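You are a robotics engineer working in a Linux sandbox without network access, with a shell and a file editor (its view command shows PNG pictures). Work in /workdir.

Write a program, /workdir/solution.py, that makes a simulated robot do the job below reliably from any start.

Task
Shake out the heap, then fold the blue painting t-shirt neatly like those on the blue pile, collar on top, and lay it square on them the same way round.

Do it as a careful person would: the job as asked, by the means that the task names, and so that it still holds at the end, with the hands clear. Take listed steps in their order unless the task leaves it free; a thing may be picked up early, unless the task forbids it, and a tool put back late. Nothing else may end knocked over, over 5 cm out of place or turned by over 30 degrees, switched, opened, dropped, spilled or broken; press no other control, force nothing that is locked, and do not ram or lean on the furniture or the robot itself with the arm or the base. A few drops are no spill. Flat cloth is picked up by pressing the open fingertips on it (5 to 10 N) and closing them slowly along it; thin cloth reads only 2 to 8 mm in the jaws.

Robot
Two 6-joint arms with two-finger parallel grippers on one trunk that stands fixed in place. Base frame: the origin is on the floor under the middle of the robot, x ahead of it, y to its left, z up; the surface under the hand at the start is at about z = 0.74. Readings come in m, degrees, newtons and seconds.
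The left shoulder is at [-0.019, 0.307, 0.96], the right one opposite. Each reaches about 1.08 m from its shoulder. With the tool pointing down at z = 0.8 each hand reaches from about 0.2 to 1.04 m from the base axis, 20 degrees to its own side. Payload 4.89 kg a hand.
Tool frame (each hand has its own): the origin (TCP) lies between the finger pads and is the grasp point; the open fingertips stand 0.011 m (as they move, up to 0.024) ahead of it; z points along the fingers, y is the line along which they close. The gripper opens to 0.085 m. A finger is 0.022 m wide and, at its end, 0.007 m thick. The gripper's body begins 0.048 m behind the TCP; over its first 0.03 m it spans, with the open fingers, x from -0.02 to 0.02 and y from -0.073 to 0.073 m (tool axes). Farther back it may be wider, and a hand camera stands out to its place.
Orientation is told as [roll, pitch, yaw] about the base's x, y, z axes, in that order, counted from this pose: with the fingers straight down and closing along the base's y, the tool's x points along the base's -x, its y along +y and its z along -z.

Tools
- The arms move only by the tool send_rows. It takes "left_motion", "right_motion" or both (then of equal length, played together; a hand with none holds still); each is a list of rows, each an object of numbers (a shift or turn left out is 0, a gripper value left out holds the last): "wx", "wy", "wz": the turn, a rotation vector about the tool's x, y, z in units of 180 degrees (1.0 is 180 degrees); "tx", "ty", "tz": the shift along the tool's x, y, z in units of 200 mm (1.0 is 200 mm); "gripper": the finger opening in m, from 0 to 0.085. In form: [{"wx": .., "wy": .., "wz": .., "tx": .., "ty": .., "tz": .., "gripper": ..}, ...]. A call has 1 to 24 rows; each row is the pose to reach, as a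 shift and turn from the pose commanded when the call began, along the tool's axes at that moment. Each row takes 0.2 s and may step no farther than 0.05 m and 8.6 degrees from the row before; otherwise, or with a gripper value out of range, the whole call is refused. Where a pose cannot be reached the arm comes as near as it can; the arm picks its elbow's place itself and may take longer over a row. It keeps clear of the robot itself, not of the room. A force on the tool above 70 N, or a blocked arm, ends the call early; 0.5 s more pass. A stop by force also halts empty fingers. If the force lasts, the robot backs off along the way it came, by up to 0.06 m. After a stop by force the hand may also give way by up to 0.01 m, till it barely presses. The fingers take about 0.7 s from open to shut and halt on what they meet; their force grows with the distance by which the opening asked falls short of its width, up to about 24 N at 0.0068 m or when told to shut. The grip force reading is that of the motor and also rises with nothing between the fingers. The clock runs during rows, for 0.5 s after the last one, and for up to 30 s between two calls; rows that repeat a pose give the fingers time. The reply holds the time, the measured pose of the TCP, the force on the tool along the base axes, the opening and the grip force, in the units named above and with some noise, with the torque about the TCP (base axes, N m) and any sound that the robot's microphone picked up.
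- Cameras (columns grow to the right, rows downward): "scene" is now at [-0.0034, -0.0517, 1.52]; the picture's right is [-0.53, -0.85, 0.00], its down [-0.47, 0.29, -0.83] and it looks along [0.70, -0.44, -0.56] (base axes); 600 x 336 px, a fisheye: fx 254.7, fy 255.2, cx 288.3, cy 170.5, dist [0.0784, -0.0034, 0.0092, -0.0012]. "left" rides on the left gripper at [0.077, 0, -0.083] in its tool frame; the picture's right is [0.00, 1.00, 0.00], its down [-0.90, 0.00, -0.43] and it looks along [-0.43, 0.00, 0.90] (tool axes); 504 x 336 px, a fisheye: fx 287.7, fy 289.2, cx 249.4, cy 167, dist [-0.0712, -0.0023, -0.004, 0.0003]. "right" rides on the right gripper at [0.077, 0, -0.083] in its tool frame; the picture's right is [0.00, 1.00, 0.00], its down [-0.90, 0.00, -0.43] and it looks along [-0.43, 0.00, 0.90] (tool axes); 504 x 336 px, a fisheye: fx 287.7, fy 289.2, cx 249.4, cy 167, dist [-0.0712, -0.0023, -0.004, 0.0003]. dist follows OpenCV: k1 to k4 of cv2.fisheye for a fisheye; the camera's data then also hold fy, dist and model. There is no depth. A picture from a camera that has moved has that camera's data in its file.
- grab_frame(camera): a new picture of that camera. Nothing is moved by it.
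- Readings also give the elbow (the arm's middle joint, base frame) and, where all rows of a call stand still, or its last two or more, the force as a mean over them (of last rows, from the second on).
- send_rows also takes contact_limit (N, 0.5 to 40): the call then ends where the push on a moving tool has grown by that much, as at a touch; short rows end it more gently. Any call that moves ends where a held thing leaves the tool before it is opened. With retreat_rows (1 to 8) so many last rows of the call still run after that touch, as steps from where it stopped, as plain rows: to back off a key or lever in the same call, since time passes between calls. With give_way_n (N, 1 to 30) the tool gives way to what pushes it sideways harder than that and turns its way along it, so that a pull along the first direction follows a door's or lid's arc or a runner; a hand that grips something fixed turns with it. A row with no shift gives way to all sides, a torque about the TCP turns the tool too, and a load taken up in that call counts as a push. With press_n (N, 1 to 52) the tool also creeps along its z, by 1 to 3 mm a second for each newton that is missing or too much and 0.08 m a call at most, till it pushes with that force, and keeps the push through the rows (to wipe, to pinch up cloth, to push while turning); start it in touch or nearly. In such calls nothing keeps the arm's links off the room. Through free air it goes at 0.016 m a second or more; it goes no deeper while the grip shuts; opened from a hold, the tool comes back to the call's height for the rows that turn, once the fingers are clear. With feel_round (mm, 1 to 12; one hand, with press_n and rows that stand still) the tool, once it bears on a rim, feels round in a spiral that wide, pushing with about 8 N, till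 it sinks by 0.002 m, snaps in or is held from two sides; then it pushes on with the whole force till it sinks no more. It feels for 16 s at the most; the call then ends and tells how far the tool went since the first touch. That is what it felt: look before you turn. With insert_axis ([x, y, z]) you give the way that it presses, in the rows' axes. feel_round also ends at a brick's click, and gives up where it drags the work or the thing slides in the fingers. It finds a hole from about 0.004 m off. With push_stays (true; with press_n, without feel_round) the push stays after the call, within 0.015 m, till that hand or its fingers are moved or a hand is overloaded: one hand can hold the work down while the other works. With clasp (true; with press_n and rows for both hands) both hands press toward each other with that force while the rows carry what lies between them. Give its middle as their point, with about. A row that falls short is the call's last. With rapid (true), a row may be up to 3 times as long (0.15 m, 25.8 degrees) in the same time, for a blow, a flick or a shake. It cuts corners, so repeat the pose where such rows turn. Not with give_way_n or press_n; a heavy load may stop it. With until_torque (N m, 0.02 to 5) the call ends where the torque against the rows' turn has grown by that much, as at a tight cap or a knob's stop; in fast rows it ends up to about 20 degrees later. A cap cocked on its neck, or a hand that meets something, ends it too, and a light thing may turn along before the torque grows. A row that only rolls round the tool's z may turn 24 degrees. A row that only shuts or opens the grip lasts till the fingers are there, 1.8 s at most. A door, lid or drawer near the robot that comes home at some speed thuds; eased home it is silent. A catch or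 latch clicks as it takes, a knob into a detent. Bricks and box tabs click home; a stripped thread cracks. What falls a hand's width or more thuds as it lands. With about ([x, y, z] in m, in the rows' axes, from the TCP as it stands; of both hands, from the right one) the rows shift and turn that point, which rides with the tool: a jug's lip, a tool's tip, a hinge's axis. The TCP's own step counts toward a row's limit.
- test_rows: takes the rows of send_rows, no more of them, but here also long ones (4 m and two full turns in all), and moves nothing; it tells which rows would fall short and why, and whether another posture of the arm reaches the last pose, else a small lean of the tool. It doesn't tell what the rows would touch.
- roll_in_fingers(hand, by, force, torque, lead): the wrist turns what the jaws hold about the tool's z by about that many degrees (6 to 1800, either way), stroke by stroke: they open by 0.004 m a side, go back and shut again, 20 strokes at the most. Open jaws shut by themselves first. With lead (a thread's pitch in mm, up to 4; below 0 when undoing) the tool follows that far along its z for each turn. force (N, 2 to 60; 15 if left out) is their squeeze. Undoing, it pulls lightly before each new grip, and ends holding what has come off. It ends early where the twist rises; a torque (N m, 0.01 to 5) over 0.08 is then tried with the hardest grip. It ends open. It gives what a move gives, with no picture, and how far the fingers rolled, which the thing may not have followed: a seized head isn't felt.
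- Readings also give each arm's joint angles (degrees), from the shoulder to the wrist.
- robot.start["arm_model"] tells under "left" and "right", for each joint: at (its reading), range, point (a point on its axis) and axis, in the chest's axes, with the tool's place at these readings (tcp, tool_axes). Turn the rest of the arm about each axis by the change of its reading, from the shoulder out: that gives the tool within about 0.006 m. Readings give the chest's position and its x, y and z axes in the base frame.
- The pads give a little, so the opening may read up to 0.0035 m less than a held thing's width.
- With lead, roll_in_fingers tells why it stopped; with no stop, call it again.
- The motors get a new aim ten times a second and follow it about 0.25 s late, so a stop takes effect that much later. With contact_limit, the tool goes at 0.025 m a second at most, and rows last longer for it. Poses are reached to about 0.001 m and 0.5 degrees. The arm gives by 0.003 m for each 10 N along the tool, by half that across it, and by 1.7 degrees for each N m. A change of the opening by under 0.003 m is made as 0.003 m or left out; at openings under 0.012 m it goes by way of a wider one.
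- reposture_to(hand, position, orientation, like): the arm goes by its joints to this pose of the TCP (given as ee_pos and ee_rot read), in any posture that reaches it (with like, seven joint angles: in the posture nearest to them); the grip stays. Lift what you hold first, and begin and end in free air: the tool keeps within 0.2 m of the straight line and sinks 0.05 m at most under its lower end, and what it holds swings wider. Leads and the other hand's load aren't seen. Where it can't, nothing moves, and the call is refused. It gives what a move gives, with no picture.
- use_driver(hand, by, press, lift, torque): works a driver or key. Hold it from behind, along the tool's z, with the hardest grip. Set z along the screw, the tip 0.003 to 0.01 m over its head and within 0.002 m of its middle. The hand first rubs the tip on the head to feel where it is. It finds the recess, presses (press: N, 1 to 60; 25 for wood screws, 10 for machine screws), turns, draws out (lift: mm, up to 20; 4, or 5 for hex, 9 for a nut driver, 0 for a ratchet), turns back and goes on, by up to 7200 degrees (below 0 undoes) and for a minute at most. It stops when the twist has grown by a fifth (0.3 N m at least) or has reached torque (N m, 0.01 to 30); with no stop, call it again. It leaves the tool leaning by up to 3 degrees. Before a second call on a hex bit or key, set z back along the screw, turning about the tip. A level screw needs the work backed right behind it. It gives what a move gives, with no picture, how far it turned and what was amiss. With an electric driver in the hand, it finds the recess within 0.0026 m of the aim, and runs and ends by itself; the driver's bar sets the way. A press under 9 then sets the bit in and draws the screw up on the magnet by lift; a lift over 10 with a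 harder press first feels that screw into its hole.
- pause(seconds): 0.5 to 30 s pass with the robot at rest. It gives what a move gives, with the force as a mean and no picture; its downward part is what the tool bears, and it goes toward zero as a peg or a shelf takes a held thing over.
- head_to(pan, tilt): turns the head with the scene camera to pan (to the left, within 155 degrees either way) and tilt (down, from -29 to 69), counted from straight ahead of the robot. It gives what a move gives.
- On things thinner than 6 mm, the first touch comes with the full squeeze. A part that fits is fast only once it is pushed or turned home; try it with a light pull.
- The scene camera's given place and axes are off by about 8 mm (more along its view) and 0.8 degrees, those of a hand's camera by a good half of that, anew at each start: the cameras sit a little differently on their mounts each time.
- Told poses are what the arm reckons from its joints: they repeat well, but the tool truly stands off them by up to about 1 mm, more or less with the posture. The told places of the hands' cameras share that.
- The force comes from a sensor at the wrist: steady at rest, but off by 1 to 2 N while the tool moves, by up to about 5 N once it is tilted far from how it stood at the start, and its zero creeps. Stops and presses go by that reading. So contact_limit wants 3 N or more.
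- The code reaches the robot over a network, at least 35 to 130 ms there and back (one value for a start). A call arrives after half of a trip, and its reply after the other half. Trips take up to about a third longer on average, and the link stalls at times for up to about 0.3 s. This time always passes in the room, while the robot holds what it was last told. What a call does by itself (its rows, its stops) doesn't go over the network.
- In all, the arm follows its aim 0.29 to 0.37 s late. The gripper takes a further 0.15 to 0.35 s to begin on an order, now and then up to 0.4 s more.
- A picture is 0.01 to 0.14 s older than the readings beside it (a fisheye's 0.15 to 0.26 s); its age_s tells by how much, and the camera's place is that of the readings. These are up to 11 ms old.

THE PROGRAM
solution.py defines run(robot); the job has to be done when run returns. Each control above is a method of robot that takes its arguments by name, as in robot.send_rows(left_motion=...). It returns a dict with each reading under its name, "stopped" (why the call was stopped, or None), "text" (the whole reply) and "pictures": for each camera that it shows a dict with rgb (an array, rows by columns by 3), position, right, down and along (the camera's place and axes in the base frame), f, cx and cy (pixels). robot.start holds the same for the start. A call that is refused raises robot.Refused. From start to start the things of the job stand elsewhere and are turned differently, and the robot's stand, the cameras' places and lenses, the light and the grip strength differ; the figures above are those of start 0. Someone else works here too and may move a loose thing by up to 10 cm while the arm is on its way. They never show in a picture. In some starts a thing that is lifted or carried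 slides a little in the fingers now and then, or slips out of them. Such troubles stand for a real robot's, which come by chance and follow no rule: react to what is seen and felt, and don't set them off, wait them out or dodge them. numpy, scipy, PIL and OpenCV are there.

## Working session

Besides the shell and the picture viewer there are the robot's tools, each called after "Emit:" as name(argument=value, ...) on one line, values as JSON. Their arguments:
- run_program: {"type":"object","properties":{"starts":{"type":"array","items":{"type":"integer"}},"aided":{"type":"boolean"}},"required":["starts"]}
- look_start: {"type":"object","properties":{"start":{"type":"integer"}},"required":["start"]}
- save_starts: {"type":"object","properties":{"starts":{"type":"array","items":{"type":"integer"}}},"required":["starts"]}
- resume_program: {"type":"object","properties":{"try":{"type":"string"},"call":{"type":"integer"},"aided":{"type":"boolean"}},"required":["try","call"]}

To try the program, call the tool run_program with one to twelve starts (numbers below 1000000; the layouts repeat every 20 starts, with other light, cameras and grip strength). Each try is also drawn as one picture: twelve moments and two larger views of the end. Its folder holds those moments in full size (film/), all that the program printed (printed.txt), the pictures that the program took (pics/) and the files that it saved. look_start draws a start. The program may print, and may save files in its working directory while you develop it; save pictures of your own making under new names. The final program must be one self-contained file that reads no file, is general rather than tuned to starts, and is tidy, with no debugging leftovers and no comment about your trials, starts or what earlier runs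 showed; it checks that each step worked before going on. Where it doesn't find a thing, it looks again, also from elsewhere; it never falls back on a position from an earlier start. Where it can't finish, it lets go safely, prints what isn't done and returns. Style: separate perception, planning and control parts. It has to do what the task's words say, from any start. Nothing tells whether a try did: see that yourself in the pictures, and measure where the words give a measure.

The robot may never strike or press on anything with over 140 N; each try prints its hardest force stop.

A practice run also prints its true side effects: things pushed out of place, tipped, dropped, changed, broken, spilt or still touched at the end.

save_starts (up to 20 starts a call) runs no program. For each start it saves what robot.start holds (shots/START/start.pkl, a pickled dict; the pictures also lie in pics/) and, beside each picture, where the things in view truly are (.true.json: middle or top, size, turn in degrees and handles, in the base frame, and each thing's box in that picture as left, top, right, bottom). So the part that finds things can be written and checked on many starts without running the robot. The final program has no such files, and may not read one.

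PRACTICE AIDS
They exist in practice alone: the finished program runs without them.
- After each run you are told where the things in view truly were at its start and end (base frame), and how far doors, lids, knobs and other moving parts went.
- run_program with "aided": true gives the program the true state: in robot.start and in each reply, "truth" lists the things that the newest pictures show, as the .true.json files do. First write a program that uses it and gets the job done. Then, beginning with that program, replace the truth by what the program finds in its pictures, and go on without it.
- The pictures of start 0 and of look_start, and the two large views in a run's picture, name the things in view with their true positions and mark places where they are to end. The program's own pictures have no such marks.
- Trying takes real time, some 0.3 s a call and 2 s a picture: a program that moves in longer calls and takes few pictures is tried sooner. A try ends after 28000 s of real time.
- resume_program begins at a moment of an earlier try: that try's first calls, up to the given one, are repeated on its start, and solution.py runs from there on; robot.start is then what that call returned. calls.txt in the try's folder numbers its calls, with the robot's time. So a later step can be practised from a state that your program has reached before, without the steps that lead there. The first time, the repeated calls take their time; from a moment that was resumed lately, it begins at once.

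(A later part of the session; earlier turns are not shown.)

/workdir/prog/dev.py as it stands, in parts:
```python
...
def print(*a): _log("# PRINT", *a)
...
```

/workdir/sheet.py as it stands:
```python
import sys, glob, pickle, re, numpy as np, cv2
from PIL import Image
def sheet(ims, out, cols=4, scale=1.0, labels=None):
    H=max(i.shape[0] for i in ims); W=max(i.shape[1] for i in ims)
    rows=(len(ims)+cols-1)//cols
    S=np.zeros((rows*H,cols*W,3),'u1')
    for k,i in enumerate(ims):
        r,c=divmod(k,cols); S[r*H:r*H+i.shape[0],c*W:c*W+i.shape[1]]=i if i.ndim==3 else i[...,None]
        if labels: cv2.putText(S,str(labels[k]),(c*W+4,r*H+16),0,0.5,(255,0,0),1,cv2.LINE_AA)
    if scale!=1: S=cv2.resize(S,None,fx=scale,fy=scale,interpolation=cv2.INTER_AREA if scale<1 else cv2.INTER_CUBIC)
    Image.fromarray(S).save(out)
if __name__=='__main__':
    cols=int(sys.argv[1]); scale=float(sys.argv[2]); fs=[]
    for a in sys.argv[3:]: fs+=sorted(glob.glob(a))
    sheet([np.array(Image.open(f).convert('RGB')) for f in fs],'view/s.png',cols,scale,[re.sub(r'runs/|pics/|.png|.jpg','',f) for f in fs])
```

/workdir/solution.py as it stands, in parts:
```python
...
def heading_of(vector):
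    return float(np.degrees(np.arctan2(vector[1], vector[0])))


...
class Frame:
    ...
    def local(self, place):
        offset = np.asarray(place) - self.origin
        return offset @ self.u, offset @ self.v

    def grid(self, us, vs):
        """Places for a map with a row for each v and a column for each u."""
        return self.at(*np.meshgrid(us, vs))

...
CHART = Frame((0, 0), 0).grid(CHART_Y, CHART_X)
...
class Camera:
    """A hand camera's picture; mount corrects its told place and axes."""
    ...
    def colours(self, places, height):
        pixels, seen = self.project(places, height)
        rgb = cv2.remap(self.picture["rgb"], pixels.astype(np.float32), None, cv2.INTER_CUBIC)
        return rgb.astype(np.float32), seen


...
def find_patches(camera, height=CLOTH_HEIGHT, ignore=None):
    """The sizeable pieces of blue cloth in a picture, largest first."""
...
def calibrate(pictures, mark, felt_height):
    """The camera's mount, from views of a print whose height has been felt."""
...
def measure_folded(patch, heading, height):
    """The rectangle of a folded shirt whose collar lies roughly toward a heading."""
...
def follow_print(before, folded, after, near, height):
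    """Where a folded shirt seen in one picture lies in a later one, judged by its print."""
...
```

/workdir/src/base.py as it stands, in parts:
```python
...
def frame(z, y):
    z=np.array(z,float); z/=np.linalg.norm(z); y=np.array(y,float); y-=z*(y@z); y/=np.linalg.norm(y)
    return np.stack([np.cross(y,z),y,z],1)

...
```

```bash
cd /workdir && sed -n 760,1379p solution.py
```

```text
    hems = [middle.moved(0, -FULL_LENGTH / 2) for middle in middles[1:]]
    frames = [shirt.frame] + [clear_of(pile, hem, shirt.width / 2) for hem in hems]
    reach = shirt.width / 2 - 0.035
    hem_u, shoulder_u = reach * leading_side(frames, 0.035), 0.9 * reach * leading_side(frames, 0.345)
    for u in (hem_u, -hem_u):
        for v in (0.035, 0.08, 0.13):
            points = {"left": (u, v), "right": (shoulder_u, 0.345)}
            if all(level_closing(hand, step.at(*point), 0) is not None
                   for hand, point in points.items() for step in frames):
                return orient({hand: [spot(step.at(*point), 0.004, step.heading + 90) for step in frames]
                               for hand, point in points.items()})
    return None


def plan_sleeve_lift(shirt, side, bite):
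    """The track that lifts a sleeve by its shoulder and sets it down farther in, so that its cuff trails free."""
    u = shirt.neck[0] + side * SLEEVE_GRIP
    v, closing = shirt.edges.top_at(u) - bite, shirt.frame.heading + side * 25
    return orient({"right": [spot(shirt.frame.at(u - side * inward, v - back), height, closing)
                             for inward, back, height in ((0, 0, 0.002), (0.02, 0.03, 0.11), (0.065, 0.008, 0.012))]})


def plan_sleeve_pull(shirt, side, bite):
    """The track that draws a sleeve out flat by the tip of its cuff."""
    tip = shirt.frame.at(*shirt.sleeve_tip(side))
    grip = inside(shirt.patch, tip, bite)
    way = shirt.frame.at(shirt.neck[0] + side * (CUFF_OUT + SLEEVE_STRETCH), shirt.neck[1] - CUFF_DOWN) - tip
    return orient({"right": [spot(grip + share * way, height, shirt.frame.heading + 90)
                             for share, height in ((0, 0.002), (0.3, 0.025), (0.8, 0.02), (1, 0.006))]})


def arc(start, end, closing, landing, lean=(0.0, 0.0), steps=8):
    """The track that folds a pinched edge over from start to end."""
    radius = np.linalg.norm(end - start) / 2
    return [spot(start + (end - start) * (1 - np.cos(angle)) / 2,
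                 0.003 + 0.9 * radius * np.sin(angle) + (landing - 0.003) * angle / np.pi, closing, lean)
            for angle in np.linspace(0, np.pi, steps + 1)]


def plan_side_fold(shirt, side, at_hem, at_neck, bite):
    """Tracks that fold one side over, by its hem corner and its sleeve, along a line with these values of u."""
    ends = shirt.frame.at(np.array([at_hem, at_neck]) + side * SIDE_FOLD_SLACK[side], np.array([0.0, shirt.neck[1]]))
    crease = Frame(ends[0], heading_of(ends[1] - ends[0]))
    grips = {"left": shirt.frame.at(*shirt.hem_corner(side) + [-side * bite, 0.016]),
             "right": shirt.frame.at(*shirt.sleeve_tip(side) + [-side * (bite + 0.004), 0])}
    return orient({hand: arc(grip, crease.mirror(grip), crease.heading + 90, landing=0.008 if hand == "left" else 0.012)
                   for hand, grip in grips.items()})


def plan_drape(strip, pile, bite):
    """Tracks that take the strip by its hem and lay its lower half on the pile, in line with it.

    The hem is first doubled back, so that the strip is short enough to be slid in front of the pile.
    """
    reach = strip.width / 2 - HEM_INSET
    fold = strip.frame.moved(0, (DOUBLED_AT + bite + HALF_FOLD_SLACK) / 2)
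    held = DOUBLED_AT - strip.frame.local(fold.origin)[1]
    front = pile.frame.moved(0, -pile.length / 2 - 0.03, 180)
    front = front.moved(max(front.at(-strip.width / 2, 0.21)[1] - TABLE_LEFT, 0), 0)
    gate = Frame((min(fold.origin[0], pile.corners()[:, 0].min() - 0.025), fold.origin[1] + 0.04), 180)
    way = [gate, *frames_between(gate, front, 4)[1:]]
    hem = strip.length - LAST_FOLD_SLACK - 1.5 * pile.size[1]
    tracks = {}
    for hand, side in SIDES.items():
        u, lean = -side * reach, HEM_SPLAY * side * strip.frame.u
        back = arc(strip.frame.at(u, strip.hem_at(u) + bite), fold.at(u, held), fold.heading, 0.012, lean)
        across = [spot(frame.at(u, held), 0.012, wrap(frame.heading, fold.heading), lean) for frame in way]
        forth = arc(front.at(u, held), pile.frame.at(-u, hem - bite), wrap(front.heading, fold.heading),
                    pile.height + 0.008, lean)
        tracks[hand] = back + across + forth[1:]
    tracks = orient(tracks)
    parts = slice(len(back)), slice(len(back), len(back) + len(way)), slice(len(back) + len(way), None)
    return [{hand: track[part] for hand, track in tracks.items()} for part in parts]


def plan_last_fold(top, pile, bite):
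    """Tracks that fold the shoulders over onto the pile; the hands lean apart and roll, so that the collar turns too.

    Each begins with the place of the open jaws and the place where they have shut.
    """
    skew = np.radians(CORNER_SKEW)
    beyond = CORNER_BACK + bite * np.sin(skew)
    left, right = top.sides
    reach = (left - right) / 2 - bite * np.cos(skew)
    source = top.frame.moved((left + right) / 2, -beyond, 180)
    target = pile.frame.moved(0, pile.size[1] / 2 - beyond + ROLL_BACK)
    tracks = {}
    for hand, side in SIDES.items():
        closing = source.heading + side * (90 + CORNER_SKEW)
        grip, lean = source.at(side * reach, 0), -CORNER_LEAN * unit(closing)
        track = [spot(grip + CORNER_JAWS / 2 * unit(closing), 0.0, closing, lean), spot(grip, 0.0, closing, lean)]
        for angle in np.linspace(0, 180, 9)[1:]:
            share, roll = (1 - np.cos(np.radians(angle))) / 2, angle * FINAL_ROLL / 180
            frame = Frame(source.origin + share * (target.origin - source.origin),
                          source.heading + share * wrap(target.heading - source.heading))
            height = np.interp(angle, [0, 45, 90, 157.5, 180], [0, 0.078, *pile.height + np.array([0.08, 0.075, 0.02])])
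            outward_line = frame.heading + side * (90 + CORNER_SKEW * (1 - roll / 90))
            splay = np.interp(angle, [0, 45, 90, 180], [CORNER_LEAN, 50, 62, FINAL_SPLAY])
            track.append(spot(frame.at(side * (reach + share * CORNER_SPREAD), 0), height,
                              outward_line + side * roll, -splay * unit(outward_line)))
        tracks[hand] = track
    return orient(tracks)


# ------------------------------------------------------------------- control

OPEN = 0.085
PARKED = {"left": spot((0.42, 0.34), 0.33, 90), "right": spot((0.5, -0.62), 0.36, 90)}
PINCH_FORCE = 6
SLIDE_FORCE = 5
SHOVE_FORCE = 7
FEEL_FORCE = 7
PILE_GIVE = 0.004
EMPTY_GAP = 0.0006
FIRM_GAP = 0.0014
MAX_MISS = 0.01
CLEAR_OF_SHELF = 0.7


class Hands:
    """Moves the two hands from spot to spot and works their fingers."""

    def __init__(self, robot):
        self.robot = robot
        self.reading = robot.start
        self.holding = set()

    def pose(self, hand):
        turn = Rotation.from_euler("xyz", self.reading[f"{hand}_ee_rot"], degrees=True)
        return np.array(self.reading[f"{hand}_ee_pos"]), turn.as_matrix() @ POINTING_DOWN

    def spot(self, hand):
        return spot_at(hand, *self.pose(hand))

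    def grips_cloth(self, hand):
        return self.reading[f"{hand}_finger_gap"] >= EMPTY_GAP

    def fell_short(self, hand, aim):
        hindered = any(name.startswith(f"{hand} hand out of reach") for name in self.reading)
        return hindered and np.linalg.norm(self.pose(hand)[0] - aim) > MAX_MISS

    def send(self, rows, **options):
        try:
            self.reading = self.robot.send_rows(**{f"{hand}_motion": rows[hand] for hand in rows}, **options)
        except self.robot.Refused as refusal:
            raise Setback(refusal) from refusal
        if self.reading["stopped"]:
            raise Setback(self.reading["stopped"])
        if not all(map(self.grips_cloth, self.holding)):
            raise Setback("the cloth is not in the fingers")

    def row(self, hand, pose):
        position, axes = self.pose(hand)
        shift = axes.T @ (pose[0] - position) / 0.2
        turn = Rotation.from_matrix(axes.T @ pose[1]).as_rotvec() / np.pi
        return dict(zip(("tx", "ty", "tz", "wx", "wy", "wz"), map(float, [*shift, *turn])))

    def go(self, tracks, gap=None, rest=0, rapid=False, **options):
        """Takes the hands along their tracks in step, and keeps them at the end for some rows."""
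        limits = np.array([0.115, 21] if rapid else [0.04, 7.2])
        last = {hand: self.spot(hand) for hand in tracks}
        poses = {hand: [self.pose(hand)] for hand in tracks}
        for stop in zip(*tracks.values()):
            stop = dict(zip(tracks, stop))
            count = max(steps_between(poses[hand][-1], tool_pose(hand, stop[hand]), *limits) for hand in tracks)
            for share in np.linspace(0, 1, count + 1)[1:]:
                goals = {hand: tool_pose(hand, last[hand] + share * (stop[hand] - last[hand])) for hand in tracks}
                parts = max(steps_between(poses[hand][-1], goals[hand], *1.1 * limits) for hand in tracks)
                for hand in tracks:
                    poses[hand] += poses_between(poses[hand][-1], goals[hand], parts)
            last = stop
        poses = {hand: way[1:] + way[-1:] * rest for hand, way in poses.items()}
        fingers = {} if gap is None else {"gripper": gap}
        for first in range(0, len(next(iter(poses.values()))), 24):
            ways = {hand: way[first:first + 24] for hand, way in poses.items()}
            self.send({hand: [{**self.row(hand, pose), **fingers} for pose in way] for hand, way in ways.items()},
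                      rapid=rapid, **options)
            if any(self.fell_short(hand, way[-1][0]) for hand, way in ways.items()):
                raise Setback("a hand fell short of its aim")

    def move(self, spots, **options):
        self.go({hand: [spot] for hand, spot in spots.items()}, **options)

    def touch_down(self, spots, gap, clearance=0.06):
        self.move({hand: raised(spot, clearance) for hand, spot in spots.items()}, gap=gap, rapid=True)
        self.go({hand: [raised(spot, 0.012), spot] for hand, spot in spots.items()})

    def draw_back(self, hands, distance=0.05):
        """Takes the hands off the cloth along their fingers."""
        spots = {}
        for hand in hands:
            position, axes = self.pose(hand)
            spots[hand] = spot_at(hand, position - distance * axes[:, 2], axes)
        self.move(spots)

    def pinch(self, spots, width=0.03, clearance=0.06):
        """Presses the open fingertips on the cloth and closes them along it."""
        self.touch_down(spots, width, clearance)
        self.holding |= set(spots)
        self.send({hand: [{"gripper": width}] * 2 + [{"gripper": 0.0}] for hand in spots}, press_n=PINCH_FORCE)
        if any(self.reading[f"{hand}_finger_gap"] < FIRM_GAP for hand in spots):
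            raise Setback("the fingers have too little of the cloth")

    def gather(self, tracks, width):
        """Pins the cloth with the inner fingers and sweeps its edges up against them with the outer ones."""
        self.touch_down({hand: track[0] for hand, track in tracks.items()}, width)
        self.holding |= set(tracks)
        shares = np.r_[np.zeros(4), np.linspace(0, 1, 6), np.ones(3)]
        rows = {}
        for hand, track in tracks.items():
            position, axes = self.pose(hand)
            shift = np.append(track[1][:2] - track[0][:2], 0)
            rows[hand] = [{**self.row(hand, (position + moved * shift, axes)), "gripper": float(width * (1 - shut))}
                          for moved, shut in zip(shares, shares[1:])]
        self.send(rows, press_n=PINCH_FORCE)

    def release(self, width=0.03):
        hands, self.holding = self.holding, set()
        if hands:
            self.send({hand: [{"gripper": width}] for hand in hands})
            self.draw_back(hands)

    def carry(self, tracks, **options):
        """Pinches the cloth at the start of the tracks and lets it go at their end."""
        self.pinch({hand: track[0] for hand, track in tracks.items()}, **options)
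        self.go({hand: track[1:] for hand, track in tracks.items()})
        self.release()

    def slide(self, tracks):
        """Presses the fingertips on the cloth and takes it along."""
        self.touch_down({hand: track[0] for hand, track in tracks.items()}, 0.012)
        self.go({hand: [track[0], track[0], *track] for hand, track in tracks.items()}, press_n=SLIDE_FORCE)
        self.draw_back(tracks)

    def bear_down(self, hands, force):
        """Lets the hands sink till they press on what lies under them, and tells the heights of the fingertips."""
        for _ in range(5):
            self.send({hand: [{"tz": 0.0}] * 6 for hand in hands}, press_n=force)
            if all(self.reading[f"{hand}_wrist_force"][2] > force / 2 for hand in hands):
                return {hand: self.spot(hand)[2] for hand in hands}
        raise Setback("the fingertips meet nothing")

    def shove(self, tracks):
        """Presses what the fingers hold on the cloth under it, and takes both along."""
        heights = self.bear_down(tracks, SHOVE_FORCE)
        self.go({hand: [raised(spot, heights[hand] - spot[2]) for spot in track] for hand, track in tracks.items()})

    def feel_height(self, hand, place, at_most):
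        self.touch_down({hand: spot(place, at_most, 90)}, 0.012, 0.03)
        height = self.bear_down([hand], FEEL_FORCE)[hand]
        self.draw_back([hand])
        return height + PILE_GIVE

    def tension(self, line):
        """How hard the hands are drawn toward each other along a heading."""
        return np.subtract(self.reading["right_mean force"], self.reading["left_mean force"])[:2] @ unit(line) / 2

    def shake(self, spots):
        self.go({hand: [spot, *[raised(spot, 0.07), spot] * 3] for hand, spot in spots.items()}, rest=3, rapid=True)


def steps_between(start, end, step, turn):
    angle = np.degrees(Rotation.from_matrix(start[1].T @ end[1]).magnitude())
    return 1 + int(max(np.linalg.norm(end[0] - start[0]) / step, angle / turn))


def poses_between(start, end, count):
    turn = Rotation.from_matrix(start[1].T @ end[1]).as_rotvec()
    return [(start[0] + share * (end[0] - start[0]), start[1] @ Rotation.from_rotvec(share * turn).as_matrix())
            for share in np.linspace(0, 1, count + 1)[1:]]


class Eyes:
    """Looks at the table with the right hand's camera."""

    def __init__(self, robot, hands):
        self.robot, self.hands = robot, hands
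        self.mount = np.zeros(6)
        self.pile = self.pile_seen_by = None
        self.shirt_place = None

    def picture(self, place, height, ahead=0.08, aside=0.0, yaw=0.0):
        """A picture with a place that far ahead of the fingertips and to their left."""
        viewpoint = spot(Frame(place, yaw).at(-aside, -ahead), height, yaw + 90)
        self.hands.move({"left": PARKED["left"], "right": viewpoint}, gap=OPEN, rest=2, rapid=True)
        return self.robot.grab_frame(camera="right")["pictures"]["right"]

    def camera(self, *view, **options):
        return Camera(self.picture(*view, **options), self.mount)

    def over_pile(self, place, height):
        return self.camera(place, height, max(0.03, place[0] - CLEAR_OF_SHELF))
< truncated lines 293-303 >
...), (0.44, 0.18, 0.15, 0), (0.44, 0.04, -0.2, 0),
                     (0.28, 0.06, 0.0, 65), (0.2, 0.08, 0.06, -55))
            mount = calibrate([self.picture(mark, *view) for view in views], mark, height)
            if mount is not None:
                self.mount = mount
                others = [patch.centre for patch in patches if patch is not printed]
                self.shirt_place = others[0] if others else WORK_PLACE
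                self.find_pile(printed.centre, height)
                return
        raise Setback("the pile of folded shirts is not to be seen")

    def find_pile(self, place, height):
        for look_height in (0.24, 0.32, 0.42):
            patches = find_patches(self.over_pile(place, look_height), height)
            if patches:
                patch = min(patches, key=lambda patch: np.linalg.norm(patch.centre - place))
                place = patch.centre
                if patch.whole and patch.printed.sum() > 100:
                    pile = measure_folded(patch, heading_of(patch.centre - CHART[patch.printed].mean(0)), height)
                    if pile.fill > 0.85:
                        self.pile, self.pile_seen_by = pile, patch.camera
                        return
        raise Setback("the pile of folded shirts is not to be seen")

    def shirt(self, look_height=0.46, ahead=0.11, height=CLOTH_HEIGHT):
        """The shirt that is being folded, looked for where it was left and then all over the table."""
        place, patch = self.shirt_place, None
        search = [np.array([0.62, y]) for y in (-0.45, -0.1, -0.7)]
        for _ in range(6):
            camera = self.camera(np.clip(place, [0.33 + ahead, -0.8], [0.75, 0.05]), look_height, ahead)
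            patches = find_patches(camera, height, self.pile.silhouette(camera))
            look_height, ahead = 0.52, 0.11
            if patches:
                patch, place = patches[0], patches[0].centre
                if patch.whole:
                    break
            elif search:
                place = search.pop(0)
        if patch is None:
            raise Lost("the shirt is not to be seen")
        self.shirt_place = patch.centre
        return patch


# ------------------------------------------------------------------- the job

TAUT = 1.2  # newtons between the hands
MAX_SPAN = 0.56
UNFOLDED_SPAN = 0.42
SETTLING = 0.012  # by how much the strip widens when it is doubled
EDGE_BITE = 0.008
CORNER_BITE = 0.014
DRAPE_BITE = 0.008
SLEEVE_LEEWAY = (0.025, 0.036, 0.038, 0.044)  # after each round of spreading

# How long one way is tried before another, and the seconds for the whole job.
MAX_SHAKES = 4
MAX_HEM_SHAKES = 7
MAX_DANGLES = 2
PATIENCE = 4
LAST_RESTART = 900
TIME_LIMIT = 1400


class Job:
    """Each step looks first, checks what the step before has done, and tells which step comes next.

    The state tells what was last done to the shirt: it is "heaped" as found, "dangled" by one point,
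    "shaken" by two corners, "laid" out by its hem, "folded" in part, or "stacked". The loose end is
    the heading in which it trailed when it was put down.
    """

    def __init__(self, robot):
        self.hands = Hands(robot)
        self.eyes = Eyes(robot, self.hands)
        self.misses = self.shakes = self.dangles = self.sleeve_rounds = 0
        self.state = "heaped"
        self.loose_end = None
        self.collar_heading = 0.0
        self.body_width = BODY_WIDTH

    def do(self):
        step = self.survey
        while step is not None:
            if self.hands.reading["time_s"] > TIME_LIMIT or self.misses > 2 * PATIENCE:
                raise Lost("the shirt is not folded and stacked")
            try:
                step = step()
                self.misses = 0
            except Setback as setback:
                print("Trying again:", setback)
                self.misses += 1
                self.put_down()
                if self.misses == PATIENCE and self.eyes.pile is not None:
                    step = self.start_over("that step does not come off")

    @property
    def bite(self):
        """How far in from an edge to pinch: farther after a miss."""
        return EDGE_BITE + 0.005 * (self.misses % PATIENCE)

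    @property
    def strip_width(self):
        return self.eyes.pile.size[0] - SETTLING

    def survey(self):
        self.eyes.survey()
        return self.open_out

    def open_out(self):
        """Shakes the shirt out by two corners, then by its hem, till it lies open and face down."""
        patch = self.eyes.shirt()
        shirt = find_laid(patch, BODY_WIDTH)
        if self.state in ("shaken", "laid") and shirt is not None and shirt.lies_open and not shirt.face_up:
            if self.slide(shirt, SIDE_FOLD_FRAME):
                return self.fold_near_side
        corners = corners_of(patch, self.eyes.pile)
        for hold, state in self.holds(patch, shirt, corners):
            if hold is not None and self.misses < PATIENCE:
                self.shake_out(hold)
                self.state = state
                break
        else:
            end = farthest_pair(corners)[0] if self.loose_end is None else foremost(corners, self.loose_end)
            self.dangle(inside(patch, end, self.bite + 0.004), 0.002)
        return self.open_out

    def holds(self, patch, shirt, corners):
        """Two-handed holds that should open the shirt further, the best first, and the states that they lead to."""
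        bite, pair = self.bite + 0.01, farthest_pair(corners)
        if shirt is not None and self.shakes < MAX_HEM_SHAKES:
            yield plan_hem_hold(patch, shirt.hem_ends(), shirt.face_up, self.bite + 0.008), "laid"
        hem = find_hem_edge(patch) if self.state == "shaken" else None
        if hem is not None:
            yield plan_hem_hold(patch, hem, patch.printed.sum() > 100, bite), "laid"
        if self.state == "heaped":
            yield plan_hold(patch, pair, bite, HEAP_DROP, LAY_ENDS["any"]), "shaken"
        elif self.state == "dangled":
            if np.linalg.norm(pair[0] - pair[1]) > UNFOLDED_SPAN or self.dangles >= MAX_DANGLES:
                yield plan_hold(patch, pair, bite, FULL_DROP, LAY_ENDS["away"]), "shaken"
        elif self.state != "folded" and self.shakes < MAX_SHAKES:
            yield plan_hold(patch, trailing_pair(corners, self.loose_end), bite, FULL_DROP, LAY_ENDS["away"]), "shaken"

    def dangle(self, grip, height):
        """Lifts the shirt by one point, shakes its folds out and lays it down in a line."""
        hands = self.hands
        lift, stroke = plan_dangle(grip, height)
        hands.pinch({"right": lift["right"][0]}, clearance=0.1)
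        hands.go(lift, rest=2)
        hands.shake({"right": lift["right"][-1]})
        hands.go(stroke)
        hands.release()
        self.state, self.loose_end = "dangled", DANGLE_END.heading + 180
        self.shakes, self.dangles = 0, self.dangles + 1
        self.eyes.shirt_place = DANGLE_END.at(0, -0.24)

    def shake_out(self, hold):
        """Lifts the shirt with both hands, draws it taut, shakes it and lays it out on the table."""
        hands, span = self.hands, max(hold.span - 0.04, 0.2)
        hands.pinch(hold.pinch, clearance=0.13 if self.state == "heaped" else 0.08)
        hands.go(hold.lift(span), rest=4)
        hands.move(hold.aloft(span), rest=3)
        slack, tension = hands.tension(hold.line), 0.0
        while span < MAX_SPAN and tension < TAUT:
            span += 0.025
            hands.move(hold.aloft(span), rest=3)
            tension = hands.tension(hold.line) - slack
        span -= np.clip(0.008 * (tension - TAUT), 0, 0.02)
        hands.shake(hold.aloft(span))
        hands.go(hold.stroke(span))
        hands.release()
        self.loose_end = hold.end.heading + 180
        self.shakes, self.dangles, self.sleeve_rounds = self.shakes + 1, 0, 0
        self.eyes.shirt_place = hold.middle_when_laid(span)

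    def slide(self, shirt, goal):
        """Slides the shirt to another frame, and tells whether the hands could reach for that."""
        tracks = plan_slide(shirt, goal, self.eyes.pile)
        if tracks is not None:
            self.hands.slide(tracks)
            self.eyes.shirt_place = goal.at(0, FULL_LENGTH / 2)
            self.collar_heading = self.loose_end = goal.heading
        return tracks is not None

    def flat_shirt(self, width):
        """The shirt, if it lies face down at full length and is about that wide."""
        shirt = find_laid(self.eyes.shirt(), width, self.collar_heading + np.arange(-81, 82, 3))
        if shirt is None or shirt.face_up or shirt.length < FULL_LENGTH - 0.06:
            return None
        return shirt

    def start_over(self, reason):
        print("Starting over:", reason)
        self.state, self.shakes, self.dangles = "folded", 0, 0
        return self.open_out

    def spread_sleeves(self, shirt, sides):
        """Frees the cuffs of rolled sleeves and draws them out flat."""
        self.sleeve_rounds += 1
        rolled = [side for side in sides if not shirt.shoulder_is_bunched(side)]
        for side in rolled:
            self.hands.carry(plan_sleeve_lift(shirt, side, self.bite + 0.003), clearance=0.08)
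        if rolled:
            shirt = Laid(self.eyes.shirt(), shirt.frame)
        for side in sides:
            self.hands.carry(plan_sleeve_pull(shirt, side, self.bite + 0.006), clearance=0.08)

    def fold_near_side(self):
        """Spreads the sleeves, and folds the side that is nearer to the robot onto the shirt's back."""
        shirt = self.flat_shirt(BODY_WIDTH)
        if shirt is None:
            return self.fold_far_side if self.state == "folded" else self.open_out
        if not shirt.lies_at(SIDE_FOLD_FRAME):
            return self.open_out
        rumpled = [side for side in (-1, 1) if not shirt.sleeve_is_flat(side, SLEEVE_LEEWAY[self.sleeve_rounds])]
        if rumpled and self.sleeve_rounds < len(SLEEVE_LEEWAY) - 1:
            self.spread_sleeves(shirt, rumpled)
            return self.fold_near_side
        if rumpled or abs(shirt.neck[0]) > 0.022:
            return self.start_over("the shoulders do not lie flat")
        self.state, self.body_width = "folded", shirt.width
        half = self.strip_width / 2
        self.hands.carry(plan_side_fold(shirt, -1, -half, shirt.neck[0] - half, self.bite))
        return self.fold_far_side

    def fold_far_side(self):
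        """Makes the strip as wide as the pile, and keeps the collar in its middle as far as that allows."""
        width = self.strip_width
        shirt = self.flat_shirt((self.body_width + width) / 2)
        if shirt is None:
            return self.drape
        crease = shirt.crease(-1)
        if crease is None or abs(shirt.neck[0] - crease[1] - width / 2) > 0.026:
            return self.start_over("the first side is not folded straight")
        at_neck = np.clip(2 * shirt.neck[0] - crease[1], crease[1] + width - 0.008, crease[1] + width + 0.008)
        self.hands.carry(plan_side_fold(shirt, 1, crease[0] + width, at_neck, self.bite))
        return self.drape

    def drape(self):
        """Turns the strip to where both hands reach all of it, and lays its lower half on the pile."""
        hands, eyes = self.hands, self.eyes
        strip = self.flat_shirt(self.strip_width)
        if strip is None or not strip.is_neat_strip():
            return self.start_over("the sides are not folded straight")
        if not strip.lies_at(DRAPE_FRAME):
            if not self.slide(strip, DRAPE_FRAME):
                return self.start_over("the hem is out of reach")
            eyes.find_pile(eyes.pile.frame.origin, eyes.pile.height)
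            return self.drape
        back, across, forth = plan_drape(strip, eyes.pile, self.bite + DRAPE_BITE)
        hands.pinch({hand: track[0] for hand, track in back.items()})
        hands.go({hand: track[1:] for hand, track in back.items()})
        eyes.shirt_place = eyes.pile.frame.at(0, -0.2)
        hands.shove(across)
        hands.go(forth)
        hands.release()
        self.loose_end = eyes.pile.frame.heading + 180
        return self.fold_onto_pile

    def fold_onto_pile(self):
        """Folds the upper half over the lower one, which brings the collar and the print on top."""
        hands, eyes = self.hands, self.eyes
        top = Draped(eyes.shirt(0.34, 0.03, 0.008), eyes.pile)
        if not top.in_line:
            return self.start_over("the strip does not lie in line with the pile")
        tracks = plan_last_fold(top, eyes.pile, self.bite + CORNER_BITE)
        hands.gather(tracks, CORNER_JAWS)
        self.state = "stacked"
        try:
            hands.go({hand: track[2:] for hand, track in tracks.items()})
            hands.release()
        except Setback:
            self.put_down()
        return self.inspect if self.state == "stacked" else self.open_out

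    def inspect(self):
        """Ends the job if the shirt lies neat and square on the pile."""
        eyes, pile = self.eyes, self.eyes.pile
        faults = ", ".join(faults_on_pile(eyes.pile_seen_by, pile, eyes.over_pile(pile.frame.origin, 0.28)))
        if not faults:
            return None
        if self.hands.reading["time_s"] > LAST_RESTART:
            raise Lost(f"the shirt is folded, but {faults}")
        self.start_over(faults)
        return self.take_off

    def take_off(self):
        """Lifts the shirt off the pile again, unless enough of it lies on the table to take it by."""
        pile = self.eyes.pile
        camera = self.eyes.over_pile(pile.frame.origin, 0.34)
        if self.misses < 3 and not find_patches(camera, CLOTH_HEIGHT, pile.silhouette(camera)):
            self.dangle(pile.frame.at(0, 0.065 - 0.04 * self.misses), pile.height + PACKAGE_THICKNESS / 2)
        return self.open_out

    def put_down(self):
        """Lets go of the shirt; if it is held high, it is first laid in the middle of the table."""
        hands = self.hands
        spots = {hand: hands.spot(hand) for hand in HANDS if hand in hands.holding and hands.grips_cloth(hand)}
        hands.holding = set()
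        with suppress(Setback):
            if any(at[2] > 0.22 for at in spots.values()):
                hands.move({hand: spots.get(hand, PARKED[hand]) for hand in HANDS}, rapid=True)
                shift = PUT_DOWN_END.origin - next(iter(spots.values()))[:2]
                hands.go({hand: [spot(at[:2] + shift - 0.16 * PUT_DOWN_END.v, max(at[2], 0.4), at[3] + 90),
                                 spot(at[:2] + shift, 0.04, at[3] + 90)] for hand, at in spots.items()})
                self.state, self.loose_end, self.eyes.shirt_place = "folded", PUT_DOWN_END.heading + 180, WORK_PLACE
        with suppress(Setback):
            hands.holding = set(HANDS)
            hands.release()


def run(robot):
    job = Job(robot)
    try:
        job.do()
    except Lost as trouble:
        job.put_down()
        print("Not done:", trouble)
```

```bash
cd /workdir && cat pk.py; echo ------; cat runs/024_start500/pics/181_right.json; echo; cat runs/024_start500/printed.txt; tail -20 runs/024_start500/calls.txt; ls shots | head -50; ls shots/0
```

```text
"""pk.py RUN : final packages in the pile frame, with the pile's true size box"""
from pv import *
import cv2,sys
from sheet import sheet
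ims=[];L=[]
for run in sys.argv[1:]:
  for d in sorted(glob.glob(f'runs/{run}_start*'),key=lambda d:int(d.split('start')[1])):
    k=d.split('start')[1]; n=0; ns=[]
    for l in open(d+'/log.txt'):
        if l.startswith('   snap'): n=int(l.split()[1])
        if l.startswith('# print score'): ns.append(n)
    if not ns: continue
    m,p,c=setup(run,k); g=np.arange(-0.14,0.14,0.0009)
    im=Camera(pic(run,k,ns[-1]),m).colours(p.frame.grid(-g,-g),0.06)[0]; im=(im*150/np.median(im[120:190,120:190,2])).clip(0,255).astype(np.uint8).copy()
    f=lambda u,v:(int((0.14-u)/0.0009),int((0.14-v)/0.0009))
    cv2.rectangle(im,f(0.0945,0.1145+0.004),f(-0.0945,-0.1145+0.004),(255,0,0),1); ims.append(im); L.append(k)
sheet(ims,'view/s.png',6,1,L)
------
{"position": [0.5928, -0.0161, 1.1278], "right": [-0.0039, 1.0, -0.0014], "down": [0.9038, 0.0042, 0.4278], "along": [0.4278, 0.0004, -0.9038], "f": 287.7, "cx": 249.4, "cy": 167.0, "fy": 289.2, "dist": [-0.0712, -0.0023, -0.004, 0.0003], "model": "fisheye", "age_s": 0.188}
130 239.2 s send_rows
131 240.6 s send_rows
132 242.5 s send_rows
133 246.4 s send_rows
134 248.3 s send_rows
135 251.9 s send_rows
136 255.8 s send_rows
137 257.3 s send_rows
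138 258.4 s send_rows
139 260.5 s send_rows
140 260.6 s grab_frame
141 263.0 s send_rows
142 264.3 s send_rows
143 268.4 s send_rows
144 274.0 s send_rows
145 275.3 s send_rows
146 276.8 s send_rows
147 277.9 s send_rows
148 280.0 s send_rows
149 280.1 s grab_frame
0
1
10
11
12
13
14
15
16
17
18
19
2
3
4
5
6
7
8
9
pics
start.pkl
```

```bash
cd /workdir && cat shots/0/pics/000_right.true.json | head -80; sed -n 1050,1066p solution.py; cat sheet.py
```

```text
{"time_s": 0.0, "things": [{"name": "blue painting t-shirt", "centre": [0.592, -0.39, 0.772], "corners": [[0.493, -0.354, 0.742], [0.663, -0.488, 0.744], [0.694, -0.439, 0.744], [0.545, -0.272, 0.748]], "top_z": 0.851, "own_corners": [[0.671, -0.384, 0.741], [0.599, -0.393, 0.741], [0.543, -0.291, 0.741], [0.647, -0.466, 0.741]], "lies_open": 0.2, "neck": [0.508, -0.366, 0.745], "box": [269, 142, 396, 259]}, {"name": "folded blue t-shirt", "centre": [0.705, -0.018, 0.771], "size": [0.189, 0.229, 0.021], "yaw": -97.0, "tilt": 0, "foot_top_z": [0.761, 0.782], "box": [421, 192, 499, 280]}, {"name": "folded blue t-shirt", "centre": [0.715, -0.022, 0.75], "size": [0.189, 0.229, 0.021], "yaw": -99.0, "tilt": 0, "foot_top_z": [0.738, 0.762], "box": [420, 190, 488, 266]}]}    def over_pile(self, place, height):
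        return self.camera(place, height, max(0.03, place[0] - CLEAR_OF_SHELF))

    def survey(self):
        """Finds the pile and the heap, and corrects the camera's mount with views of the pile's print."""
        for place in ((0.53, -0.25), (0.66, -0.1), (0.66, -0.45), (0.5, 0.0)):
            patches = find_patches(self.camera(place, 0.46), 0.03)
            printed = max(patches, key=lambda patch: patch.printed.sum(), default=None)
            if printed is None or printed.printed.sum() < 100:
                continue
            mark = CHART[printed.printed].mean(0)
            height = self.hands.feel_height("right", mark + 0.02 * unit(heading_of(printed.centre - mark)), 0.065)
            views = ((0.24, 0.0, 0.0, 0), (0.44, 0.18, 0.15, 0), (0.44, 0.04, -0.2, 0),
                     (0.28, 0.06, 0.0, 65), (0.2, 0.08, 0.06, -55))
            mount = calibrate([self.picture(mark, *view) for view in views], mark, height)
            if mount is not None:
                self.mount = mount
import sys, glob, pickle, re, numpy as np, cv2
from PIL import Image
def sheet(ims, out, cols=4, scale=1.0, labels=None):
    H=max(i.shape[0] for i in ims); W=max(i.shape[1] for i in ims)
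    rows=(len(ims)+cols-1)//cols
    S=np.zeros((rows*H,cols*W,3),'u1')
    for k,i in enumerate(ims):
        r,c=divmod(k,cols); S[r*H:r*H+i.shape[0],c*W:c*W+i.shape[1]]=i if i.ndim==3 else i[...,None]
        if labels: cv2.putText(S,str(labels[k]),(c*W+4,r*H+16),0,0.5,(255,0,0),1,cv2.LINE_AA)
    if scale!=1: S=cv2.resize(S,None,fx=scale,fy=scale,interpolation=cv2.INTER_AREA if scale<1 else cv2.INTER_CUBIC)
    Image.fromarray(S).save(out)
if __name__=='__main__':
    cols=int(sys.argv[1]); scale=float(sys.argv[2]); fs=[]
    for a in sys.argv[3:]: fs+=sorted(glob.glob(a))
    sheet([np.array(Image.open(f).convert('RGB')) for f in fs],'view/s.png',cols,scale,[re.sub(r'runs/|pics/|.png|.jpg','',f) for f in fs])
```

```bash
cd /workdir && cat > fin.py <<'EOF'
"""fin.py RUN : end packages of a final-build run, from pics/ only"""
import sys, glob, json, numpy as np, cv2
from PIL import Image
import solution as S
from sheet import sheet
def load(f):
    d=json.load(open(f[:-4]+'.json'))
    p={k:(np.array(v) if isinstance(v,list) else v) for k,v in d.items()}
    p['rgb']=np.array(Image.open(f).convert('RGB')); return p
ims=[];L=[]
for run in sys.argv[1:]:
  for d in sorted(glob.glob(f'runs/{run}_start*'),key=lambda d:int(d.split('start')[1])):
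    k=int(d.split('start')[1])
    fs=[f for f in sorted(glob.glob(d+'/pics/*_right.png')) if not f.endswith('000_right.png')]
    P=[load(f) for f in fs]
    patches=S.find_patches(S.Camera(P[0]),0.03); pr=max(patches,key=lambda p:p.printed.sum())
    mark=S.CHART[pr.printed].mean(0); h=0.042
    m=S.calibrate(P[1:6],mark,h)
    def pile_of(p):
        c=S.Camera(p,m); pa=min(S.find_patches(c,h),key=lambda q:np.linalg.norm(q.centre-pr.centre))
        return S.measure_folded(pa,S.heading_of(pa.centre-S.CHART[pa.printed].mean(0)),h),c
    pile,c0=pile_of(P[6])
    c=S.Camera(P[-1],m)
    pa=S.find_patches(c,h+0.02)[0]
    pk=S.measure_folded(pa,pile.frame.heading,h+0.025)
    placed=S.follow_print(c0,pile,c,pile.frame,h+0.025)
    u,v=pile.frame.local(pa.outline)
    T=(0.189,0.229)
    pu,pv=pk.frame.local(pa.outline)
    print(k,'pile %.3f x %.3f'%tuple(pile.size),'package %.3f x %.3f'%(pk.width,pk.length),
          'edges vs pile L %+.3f R %+.3f far %+.3f near %+.3f'%(u.max()-T[0]/2,-u.min()-T[0]/2,v.max()-T[1]/2,-v.min()-T[1]/2),
          'sticks out %.3f'%(np.abs(pu).max()-pk.width/2),'print off %+.3f %+.3f turn %+.0f'%(*pile.frame.local(placed.origin),placed.heading-pile.frame.heading),'fill %.2f'%pk.fill)
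    g=np.arange(-0.15,0.15,0.0009)
    im=c.colours(pile.frame.grid(-g,-g),h+0.02)[0]; im=(im*150/np.median(im[130:200,130:200,2])).clip(0,255).astype(np.uint8).copy()
    f=lambda u,v:(int((0.15-u)/0.0009),int((0.15-v)/0.0009))
    cv2.rectangle(im,f(0.0945,0.1145),f(-0.0945,-0.1145),(255,0,0),1); ims.append(im); L.append(k)
sheet(ims,'view/s.png',4,1,L)
EOF
python fin.py 024
```

```text
500 pile 0.186 x 0.226 package 0.186 x 0.224 edges vs pile L +0.002 R -0.000 far -0.002 near -0.003 sticks out 0.003 print off +0.004 +0.005 turn +2 fill 0.93
501 pile 0.186 x 0.228 package 0.190 x 0.218 edges vs pile L +0.003 R +0.004 far -0.001 near -0.005 sticks out 0.003 print off +0.004 +0.005 turn +2 fill 0.93
503 pile 0.186 x 0.228 package 0.186 x 0.226 edges vs pile L +0.008 R -0.004 far -0.002 near -0.004 sticks out 0.004 print off +0.019 +0.008 turn +2 fill 0.94
506 pile 0.186 x 0.226 package 0.186 x 0.226 edges vs pile L -0.001 R +0.004 far -0.002 near -0.000 sticks out 0.003 print off +0.007 +0.004 turn +0 fill 0.92
507 pile 0.186 x 0.232 package 0.192 x 0.222 edges vs pile L +0.007 R +0.003 far +0.001 near -0.005 sticks out 0.004 print off +0.010 +0.012 turn +0 fill 0.96
510 pile 0.186 x 0.228 package 0.190 x 0.222 edges vs pile L +0.007 R +0.001 far -0.000 near -0.009 sticks out 0.003 print off +0.013 +0.008 turn +4 fill 0.92
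512 pile 0.190 x 0.230 package 0.186 x 0.224 edges vs pile L +0.010 R -0.001 far -0.002 near -0.002 sticks out 0.005 print off +0.019 +0.002 turn +0 fill 0.93
515 pile 0.186 x 0.226 package 0.178 x 0.220 edges vs pile L +0.000 R -0.005 far -0.004 near -0.007 sticks out 0.004 print off +0.007 +0.004 turn +0 fill 0.89
524 pile 0.186 x 0.226 package 0.184 x 0.222 edges vs pile L +0.002 R -0.004 far +0.000 near -0.007 sticks out 0.001 print off +0.011 +0.004 turn +2 fill 0.86
533 pile 0.186 x 0.228 package 0.186 x 0.222 edges vs pile L +0.004 R -0.003 far -0.005 near -0.004 sticks out 0.002 print off +0.008 +0.004 turn +0 fill 0.94Traceback (most recent call last):
  File "/workdir/fin.py", line 22, in <module>
    pile,c0=pile_of(P[6])
            ~~~~~~~^^^^^^
  File "/workdir/fin.py", line 20, in pile_of
    c=S.Camera(p,m); pa=min(S.find_patches(c,h),key=lambda q:np.linalg.norm(q.centre-pr.centre))
  File "/workdir/solution.py", line 90, in __init__
    self.position = picture["position"] + axes @ mount[:3]
                                                 ~~~~~^^^^
TypeError: 'NoneType' object is not subscriptable
```

```bash
cd /workdir && ls runs/024_start536/pics/*right.png; grep -n grab runs/024_start536/calls.txt | head -12; grep -n grab runs/024_start500/calls.txt | head -12; python - <<'EOF'
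import glob
from sheet import sheet
from PIL import Image
import numpy as np
fs=[f for f in sorted(glob.glob('runs/024_start536/pics/*_right.png'))][:12]
sheet([np.array(Image.open(f).convert('RGB')) for f in fs],'view/s2.png',4,0.7,[f[-13:] for f in fs])
EOF
```

```text
runs/024_start536/pics/000_right.png
runs/024_start536/pics/002_right.png
runs/024_start536/pics/004_right.png
runs/024_start536/pics/015_right.png
runs/024_start536/pics/017_right.png
runs/024_start536/pics/019_right.png
runs/024_start536/pics/022_right.png
runs/024_start536/pics/024_right.png
runs/024_start536/pics/026_right.png
runs/024_start536/pics/029_right.png
runs/024_start536/pics/057_right.png
runs/024_start536/pics/076_right.png
runs/024_start536/pics/084_right.png
runs/024_start536/pics/094_right.png
runs/024_start536/pics/103_right.png
runs/024_start536/pics/105_right.png
runs/024_start536/pics/112_right.png
runs/024_start536/pics/122_right.png
runs/024_start536/pics/132_right.png
runs/024_start536/pics/140_right.png
runs/024_start536/pics/142_right.png
runs/024_start536/pics/155_right.png
runs/024_start536/pics/165_right.png
2:2 2.1 s grab_frame
4:4 3.8 s grab_frame
12:12 17.0 s grab_frame
14:14 18.9 s grab_frame
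16:16 21.0 s grab_frame
18:18 23.1 s grab_frame
20:20 25.6 s grab_frame
22:22 27.7 s grab_frame
24:24 30.1 s grab_frame
45:45 78.3 s grab_frame
59:59 113.9 s grab_frame
65:65 128.4 s grab_frame
2:2 2.0 s grab_frame
10:10 13.9 s grab_frame
12:12 15.7 s grab_frame
14:14 17.8 s grab_frame
16:16 19.7 s grab_frame
18:18 22.1 s grab_frame
20:20 24.1 s grab_frame
22:22 26.1 s grab_frame
44:44 69.6 s grab_frame
46:46 71.0 s grab_frame
60:60 105.4 s grab_frame
66:66 118.6 s grab_frame
```

View /workdir/view/s2.png

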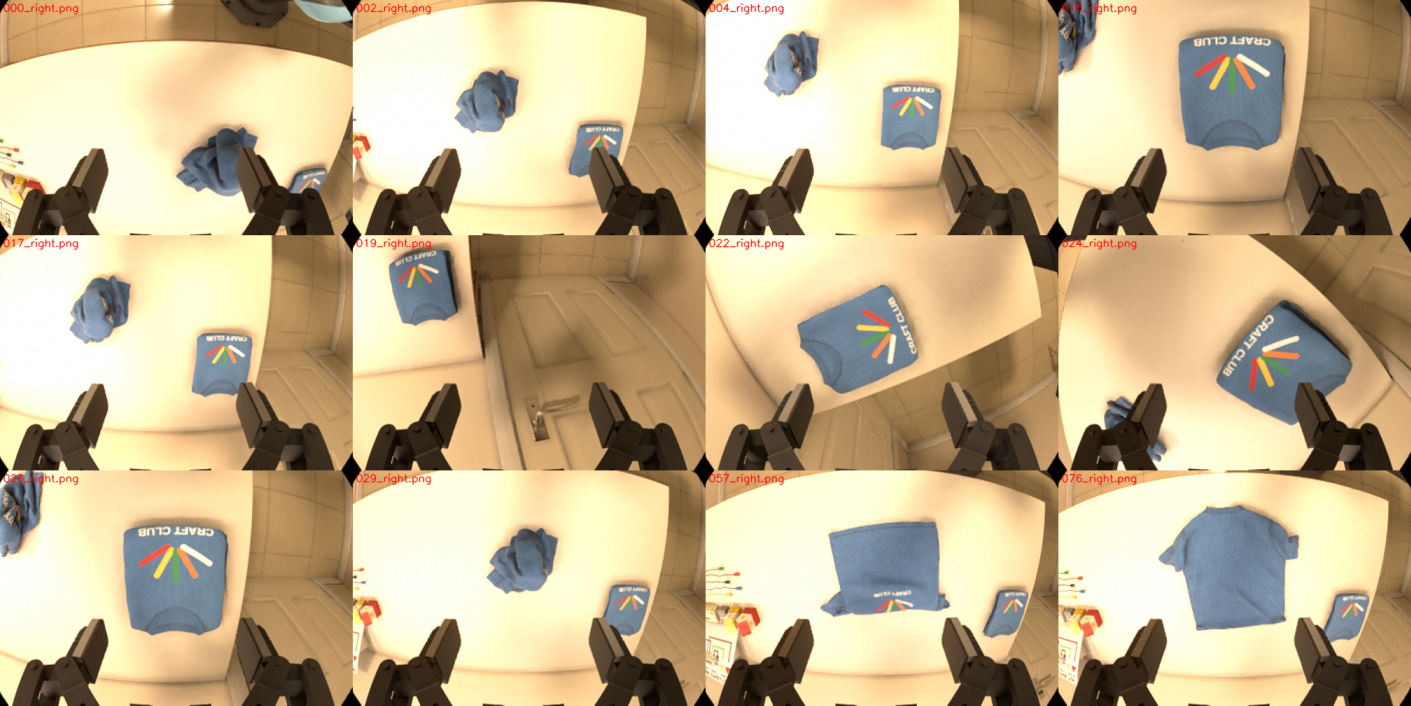

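```bash
cd /workdir && python - <<'EOF'
s=open('fin.py').read()
s=s.replace("""    patches=S.find_patches(S.Camera(P[0]),0.03); pr=max(patches,key=lambda p:p.printed.sum())
""","""    while True:
        patches=S.find_patches(S.Camera(P[0]),0.03); pr=max(patches,key=lambda p:p.printed.sum(),default=None)
        if pr is not None and pr.printed.sum()>=100 and abs(P[1]['position'][2]-P[0]['position'][2])>0.1: break
        P=P[1:]
""")
open('fin.py','w').write(s)
EOF
python fin.py 024 | tail -3
```

```text
533 pile 0.186 x 0.228 package 0.186 x 0.222 edges vs pile L +0.004 R -0.003 far -0.005 near -0.004 sticks out 0.002 print off +0.008 +0.004 turn +0 fill 0.94
536 pile 0.182 x 0.225 package 0.178 x 0.218 edges vs pile L -0.002 R -0.007 far -0.006 near -0.011 sticks out 0.004 print off +0.014 +0.002 turn +2 fill 0.87
539 pile 0.186 x 0.228 package 0.186 x 0.226 edges vs pile L -0.002 R +0.002 far +0.000 near -0.004 sticks out 0.002 print off +0.005 +0.004 turn +0 fill 0.93
```

View /workdir/view/s.png

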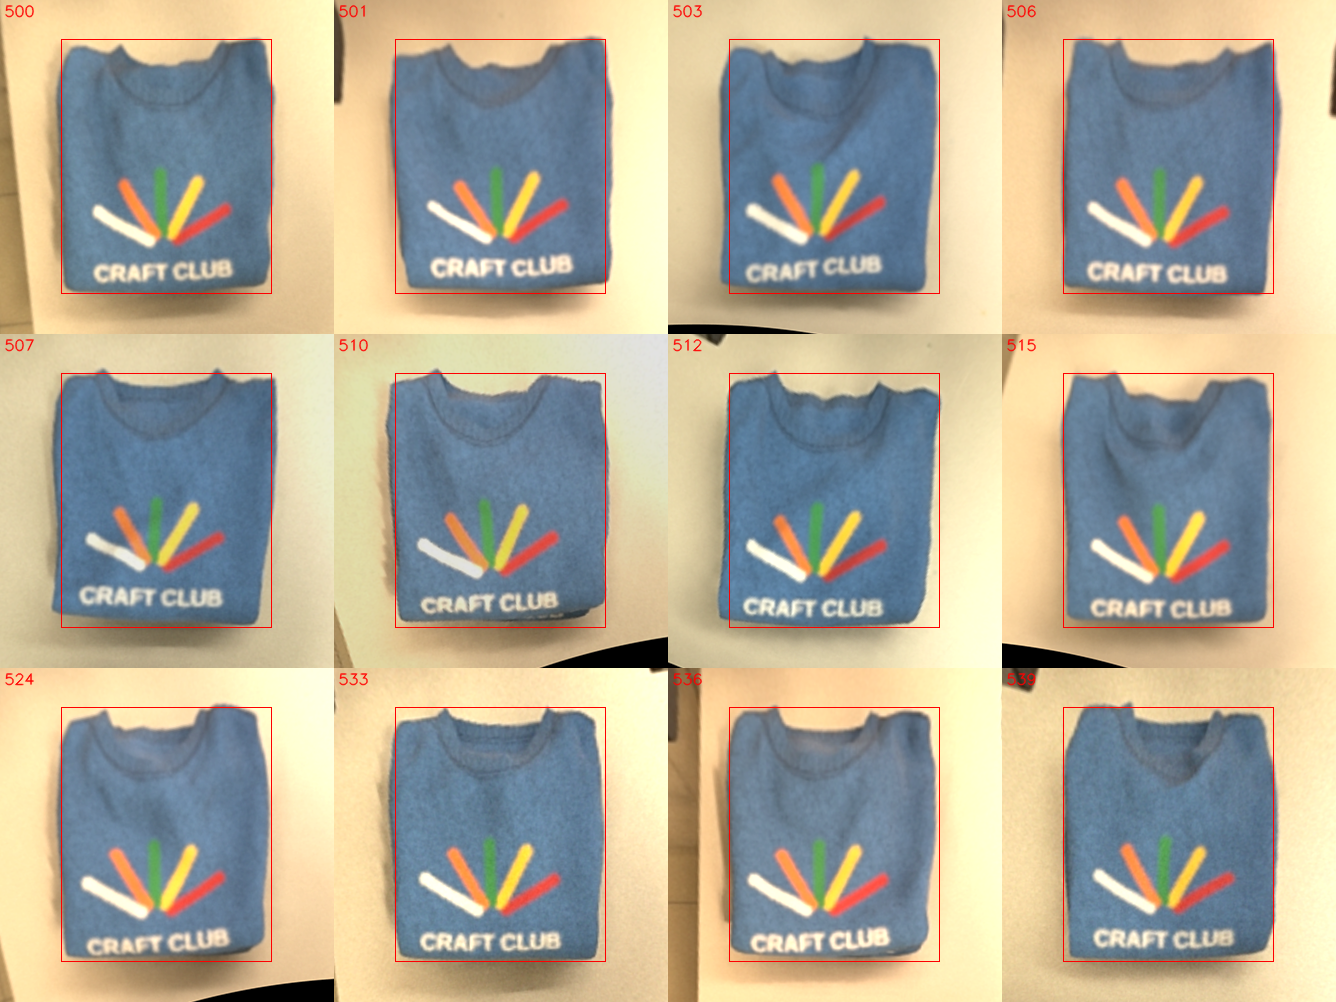

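```bash
cd /workdir && cat runs/024_start524/printed.txt; cat runs/024_start524/calls.txt | awk '{printf "%s:%s%s ", $1,$2,($4=="grab_frame"?"G":"")}'; echo; python - <<'EOF'
import glob
from sheet import sheet
from PIL import Image
import numpy as np
fs=[f for f in sorted(glob.glob('runs/024_start524/pics/*_right.png'))][8:]
sheet([np.array(Image.open(f).convert('RGB')) for f in fs],'view/s2.png',5,0.6,[f[-13:] for f in fs])
EOF
```

```text
Trying again: the cloth is not in the fingers
1:2.0 2:2.1G 3:4.2 4:5.3 5:7.2 6:9.0 7:11.1 8:12.2 9:14.2 10:14.3G 11:16.0 12:16.1G 13:18.0 14:18.1G 15:20.0 16:20.1G 17:22.4 18:22.4G 19:24.3 20:24.4G 21:26.3 22:26.4G 23:29.7 24:31.4 25:37.4 26:41.7 27:43.2 28:44.7 29:46.1 30:47.6 31:49.1 32:50.5 33:52.0 34:53.5 35:55.0 36:56.4 37:57.9 38:60.5 39:64.2 40:65.5 41:66.5 42:69.1 43:69.2G 44:70.5 45:70.5G 46:73.5 47:74.8 48:80.9 49:84.9 50:86.4 51:87.9 52:89.3 53:90.8 54:93.5 55:99.4 56:101.7 57:102.8 58:105.3 59:105.4G 60:109.0 61:110.2 62:115.7 63:117.3 64:118.3 65:120.8 66:120.9G 67:123.2 68:124.6 69:126.5 70:128.5 71:130.0 72:131.1 73:132.5 74:133.7 75:135.6 76:137.4 77:138.9 78:140.0 79:142.0 80:142.1G 81:143.6 82:145.2 83:151.3 84:152.9 85:154.4 86:155.4 87:157.0 88:158.3 89:164.4 90:165.7 91:166.9 92:168.0 93:170.0 94:170.1G 95:172.7 96:173.9 97:176.8 98:180.1 99:183.0 100:184.0 101:186.7 102:186.9G 103:189.5 104:190.8 105:192.8 106:196.3 107:199.2 108:200.4 109:203.1 110:203.4G 111:206.2 112:207.4 113:212.9 114:214.4 115:215.5 116:218.5 117:218.6G 118:220.5 119:220.6G 120:223.2 121:224.6 122:227.0 123:229.4 124:230.5 125:233.0 126:233.1G 127:236.3 128:237.6 129:243.6 130:247.5 131:249.4 132:252.9 133:256.8 134:260.0 135:261.0 136:263.1 137:263.2G 138:266.0 139:267.3 140:270.7 141:276.2 142:277.5 143:279.1 144:280.2 145:282.3 146:282.4G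 
```

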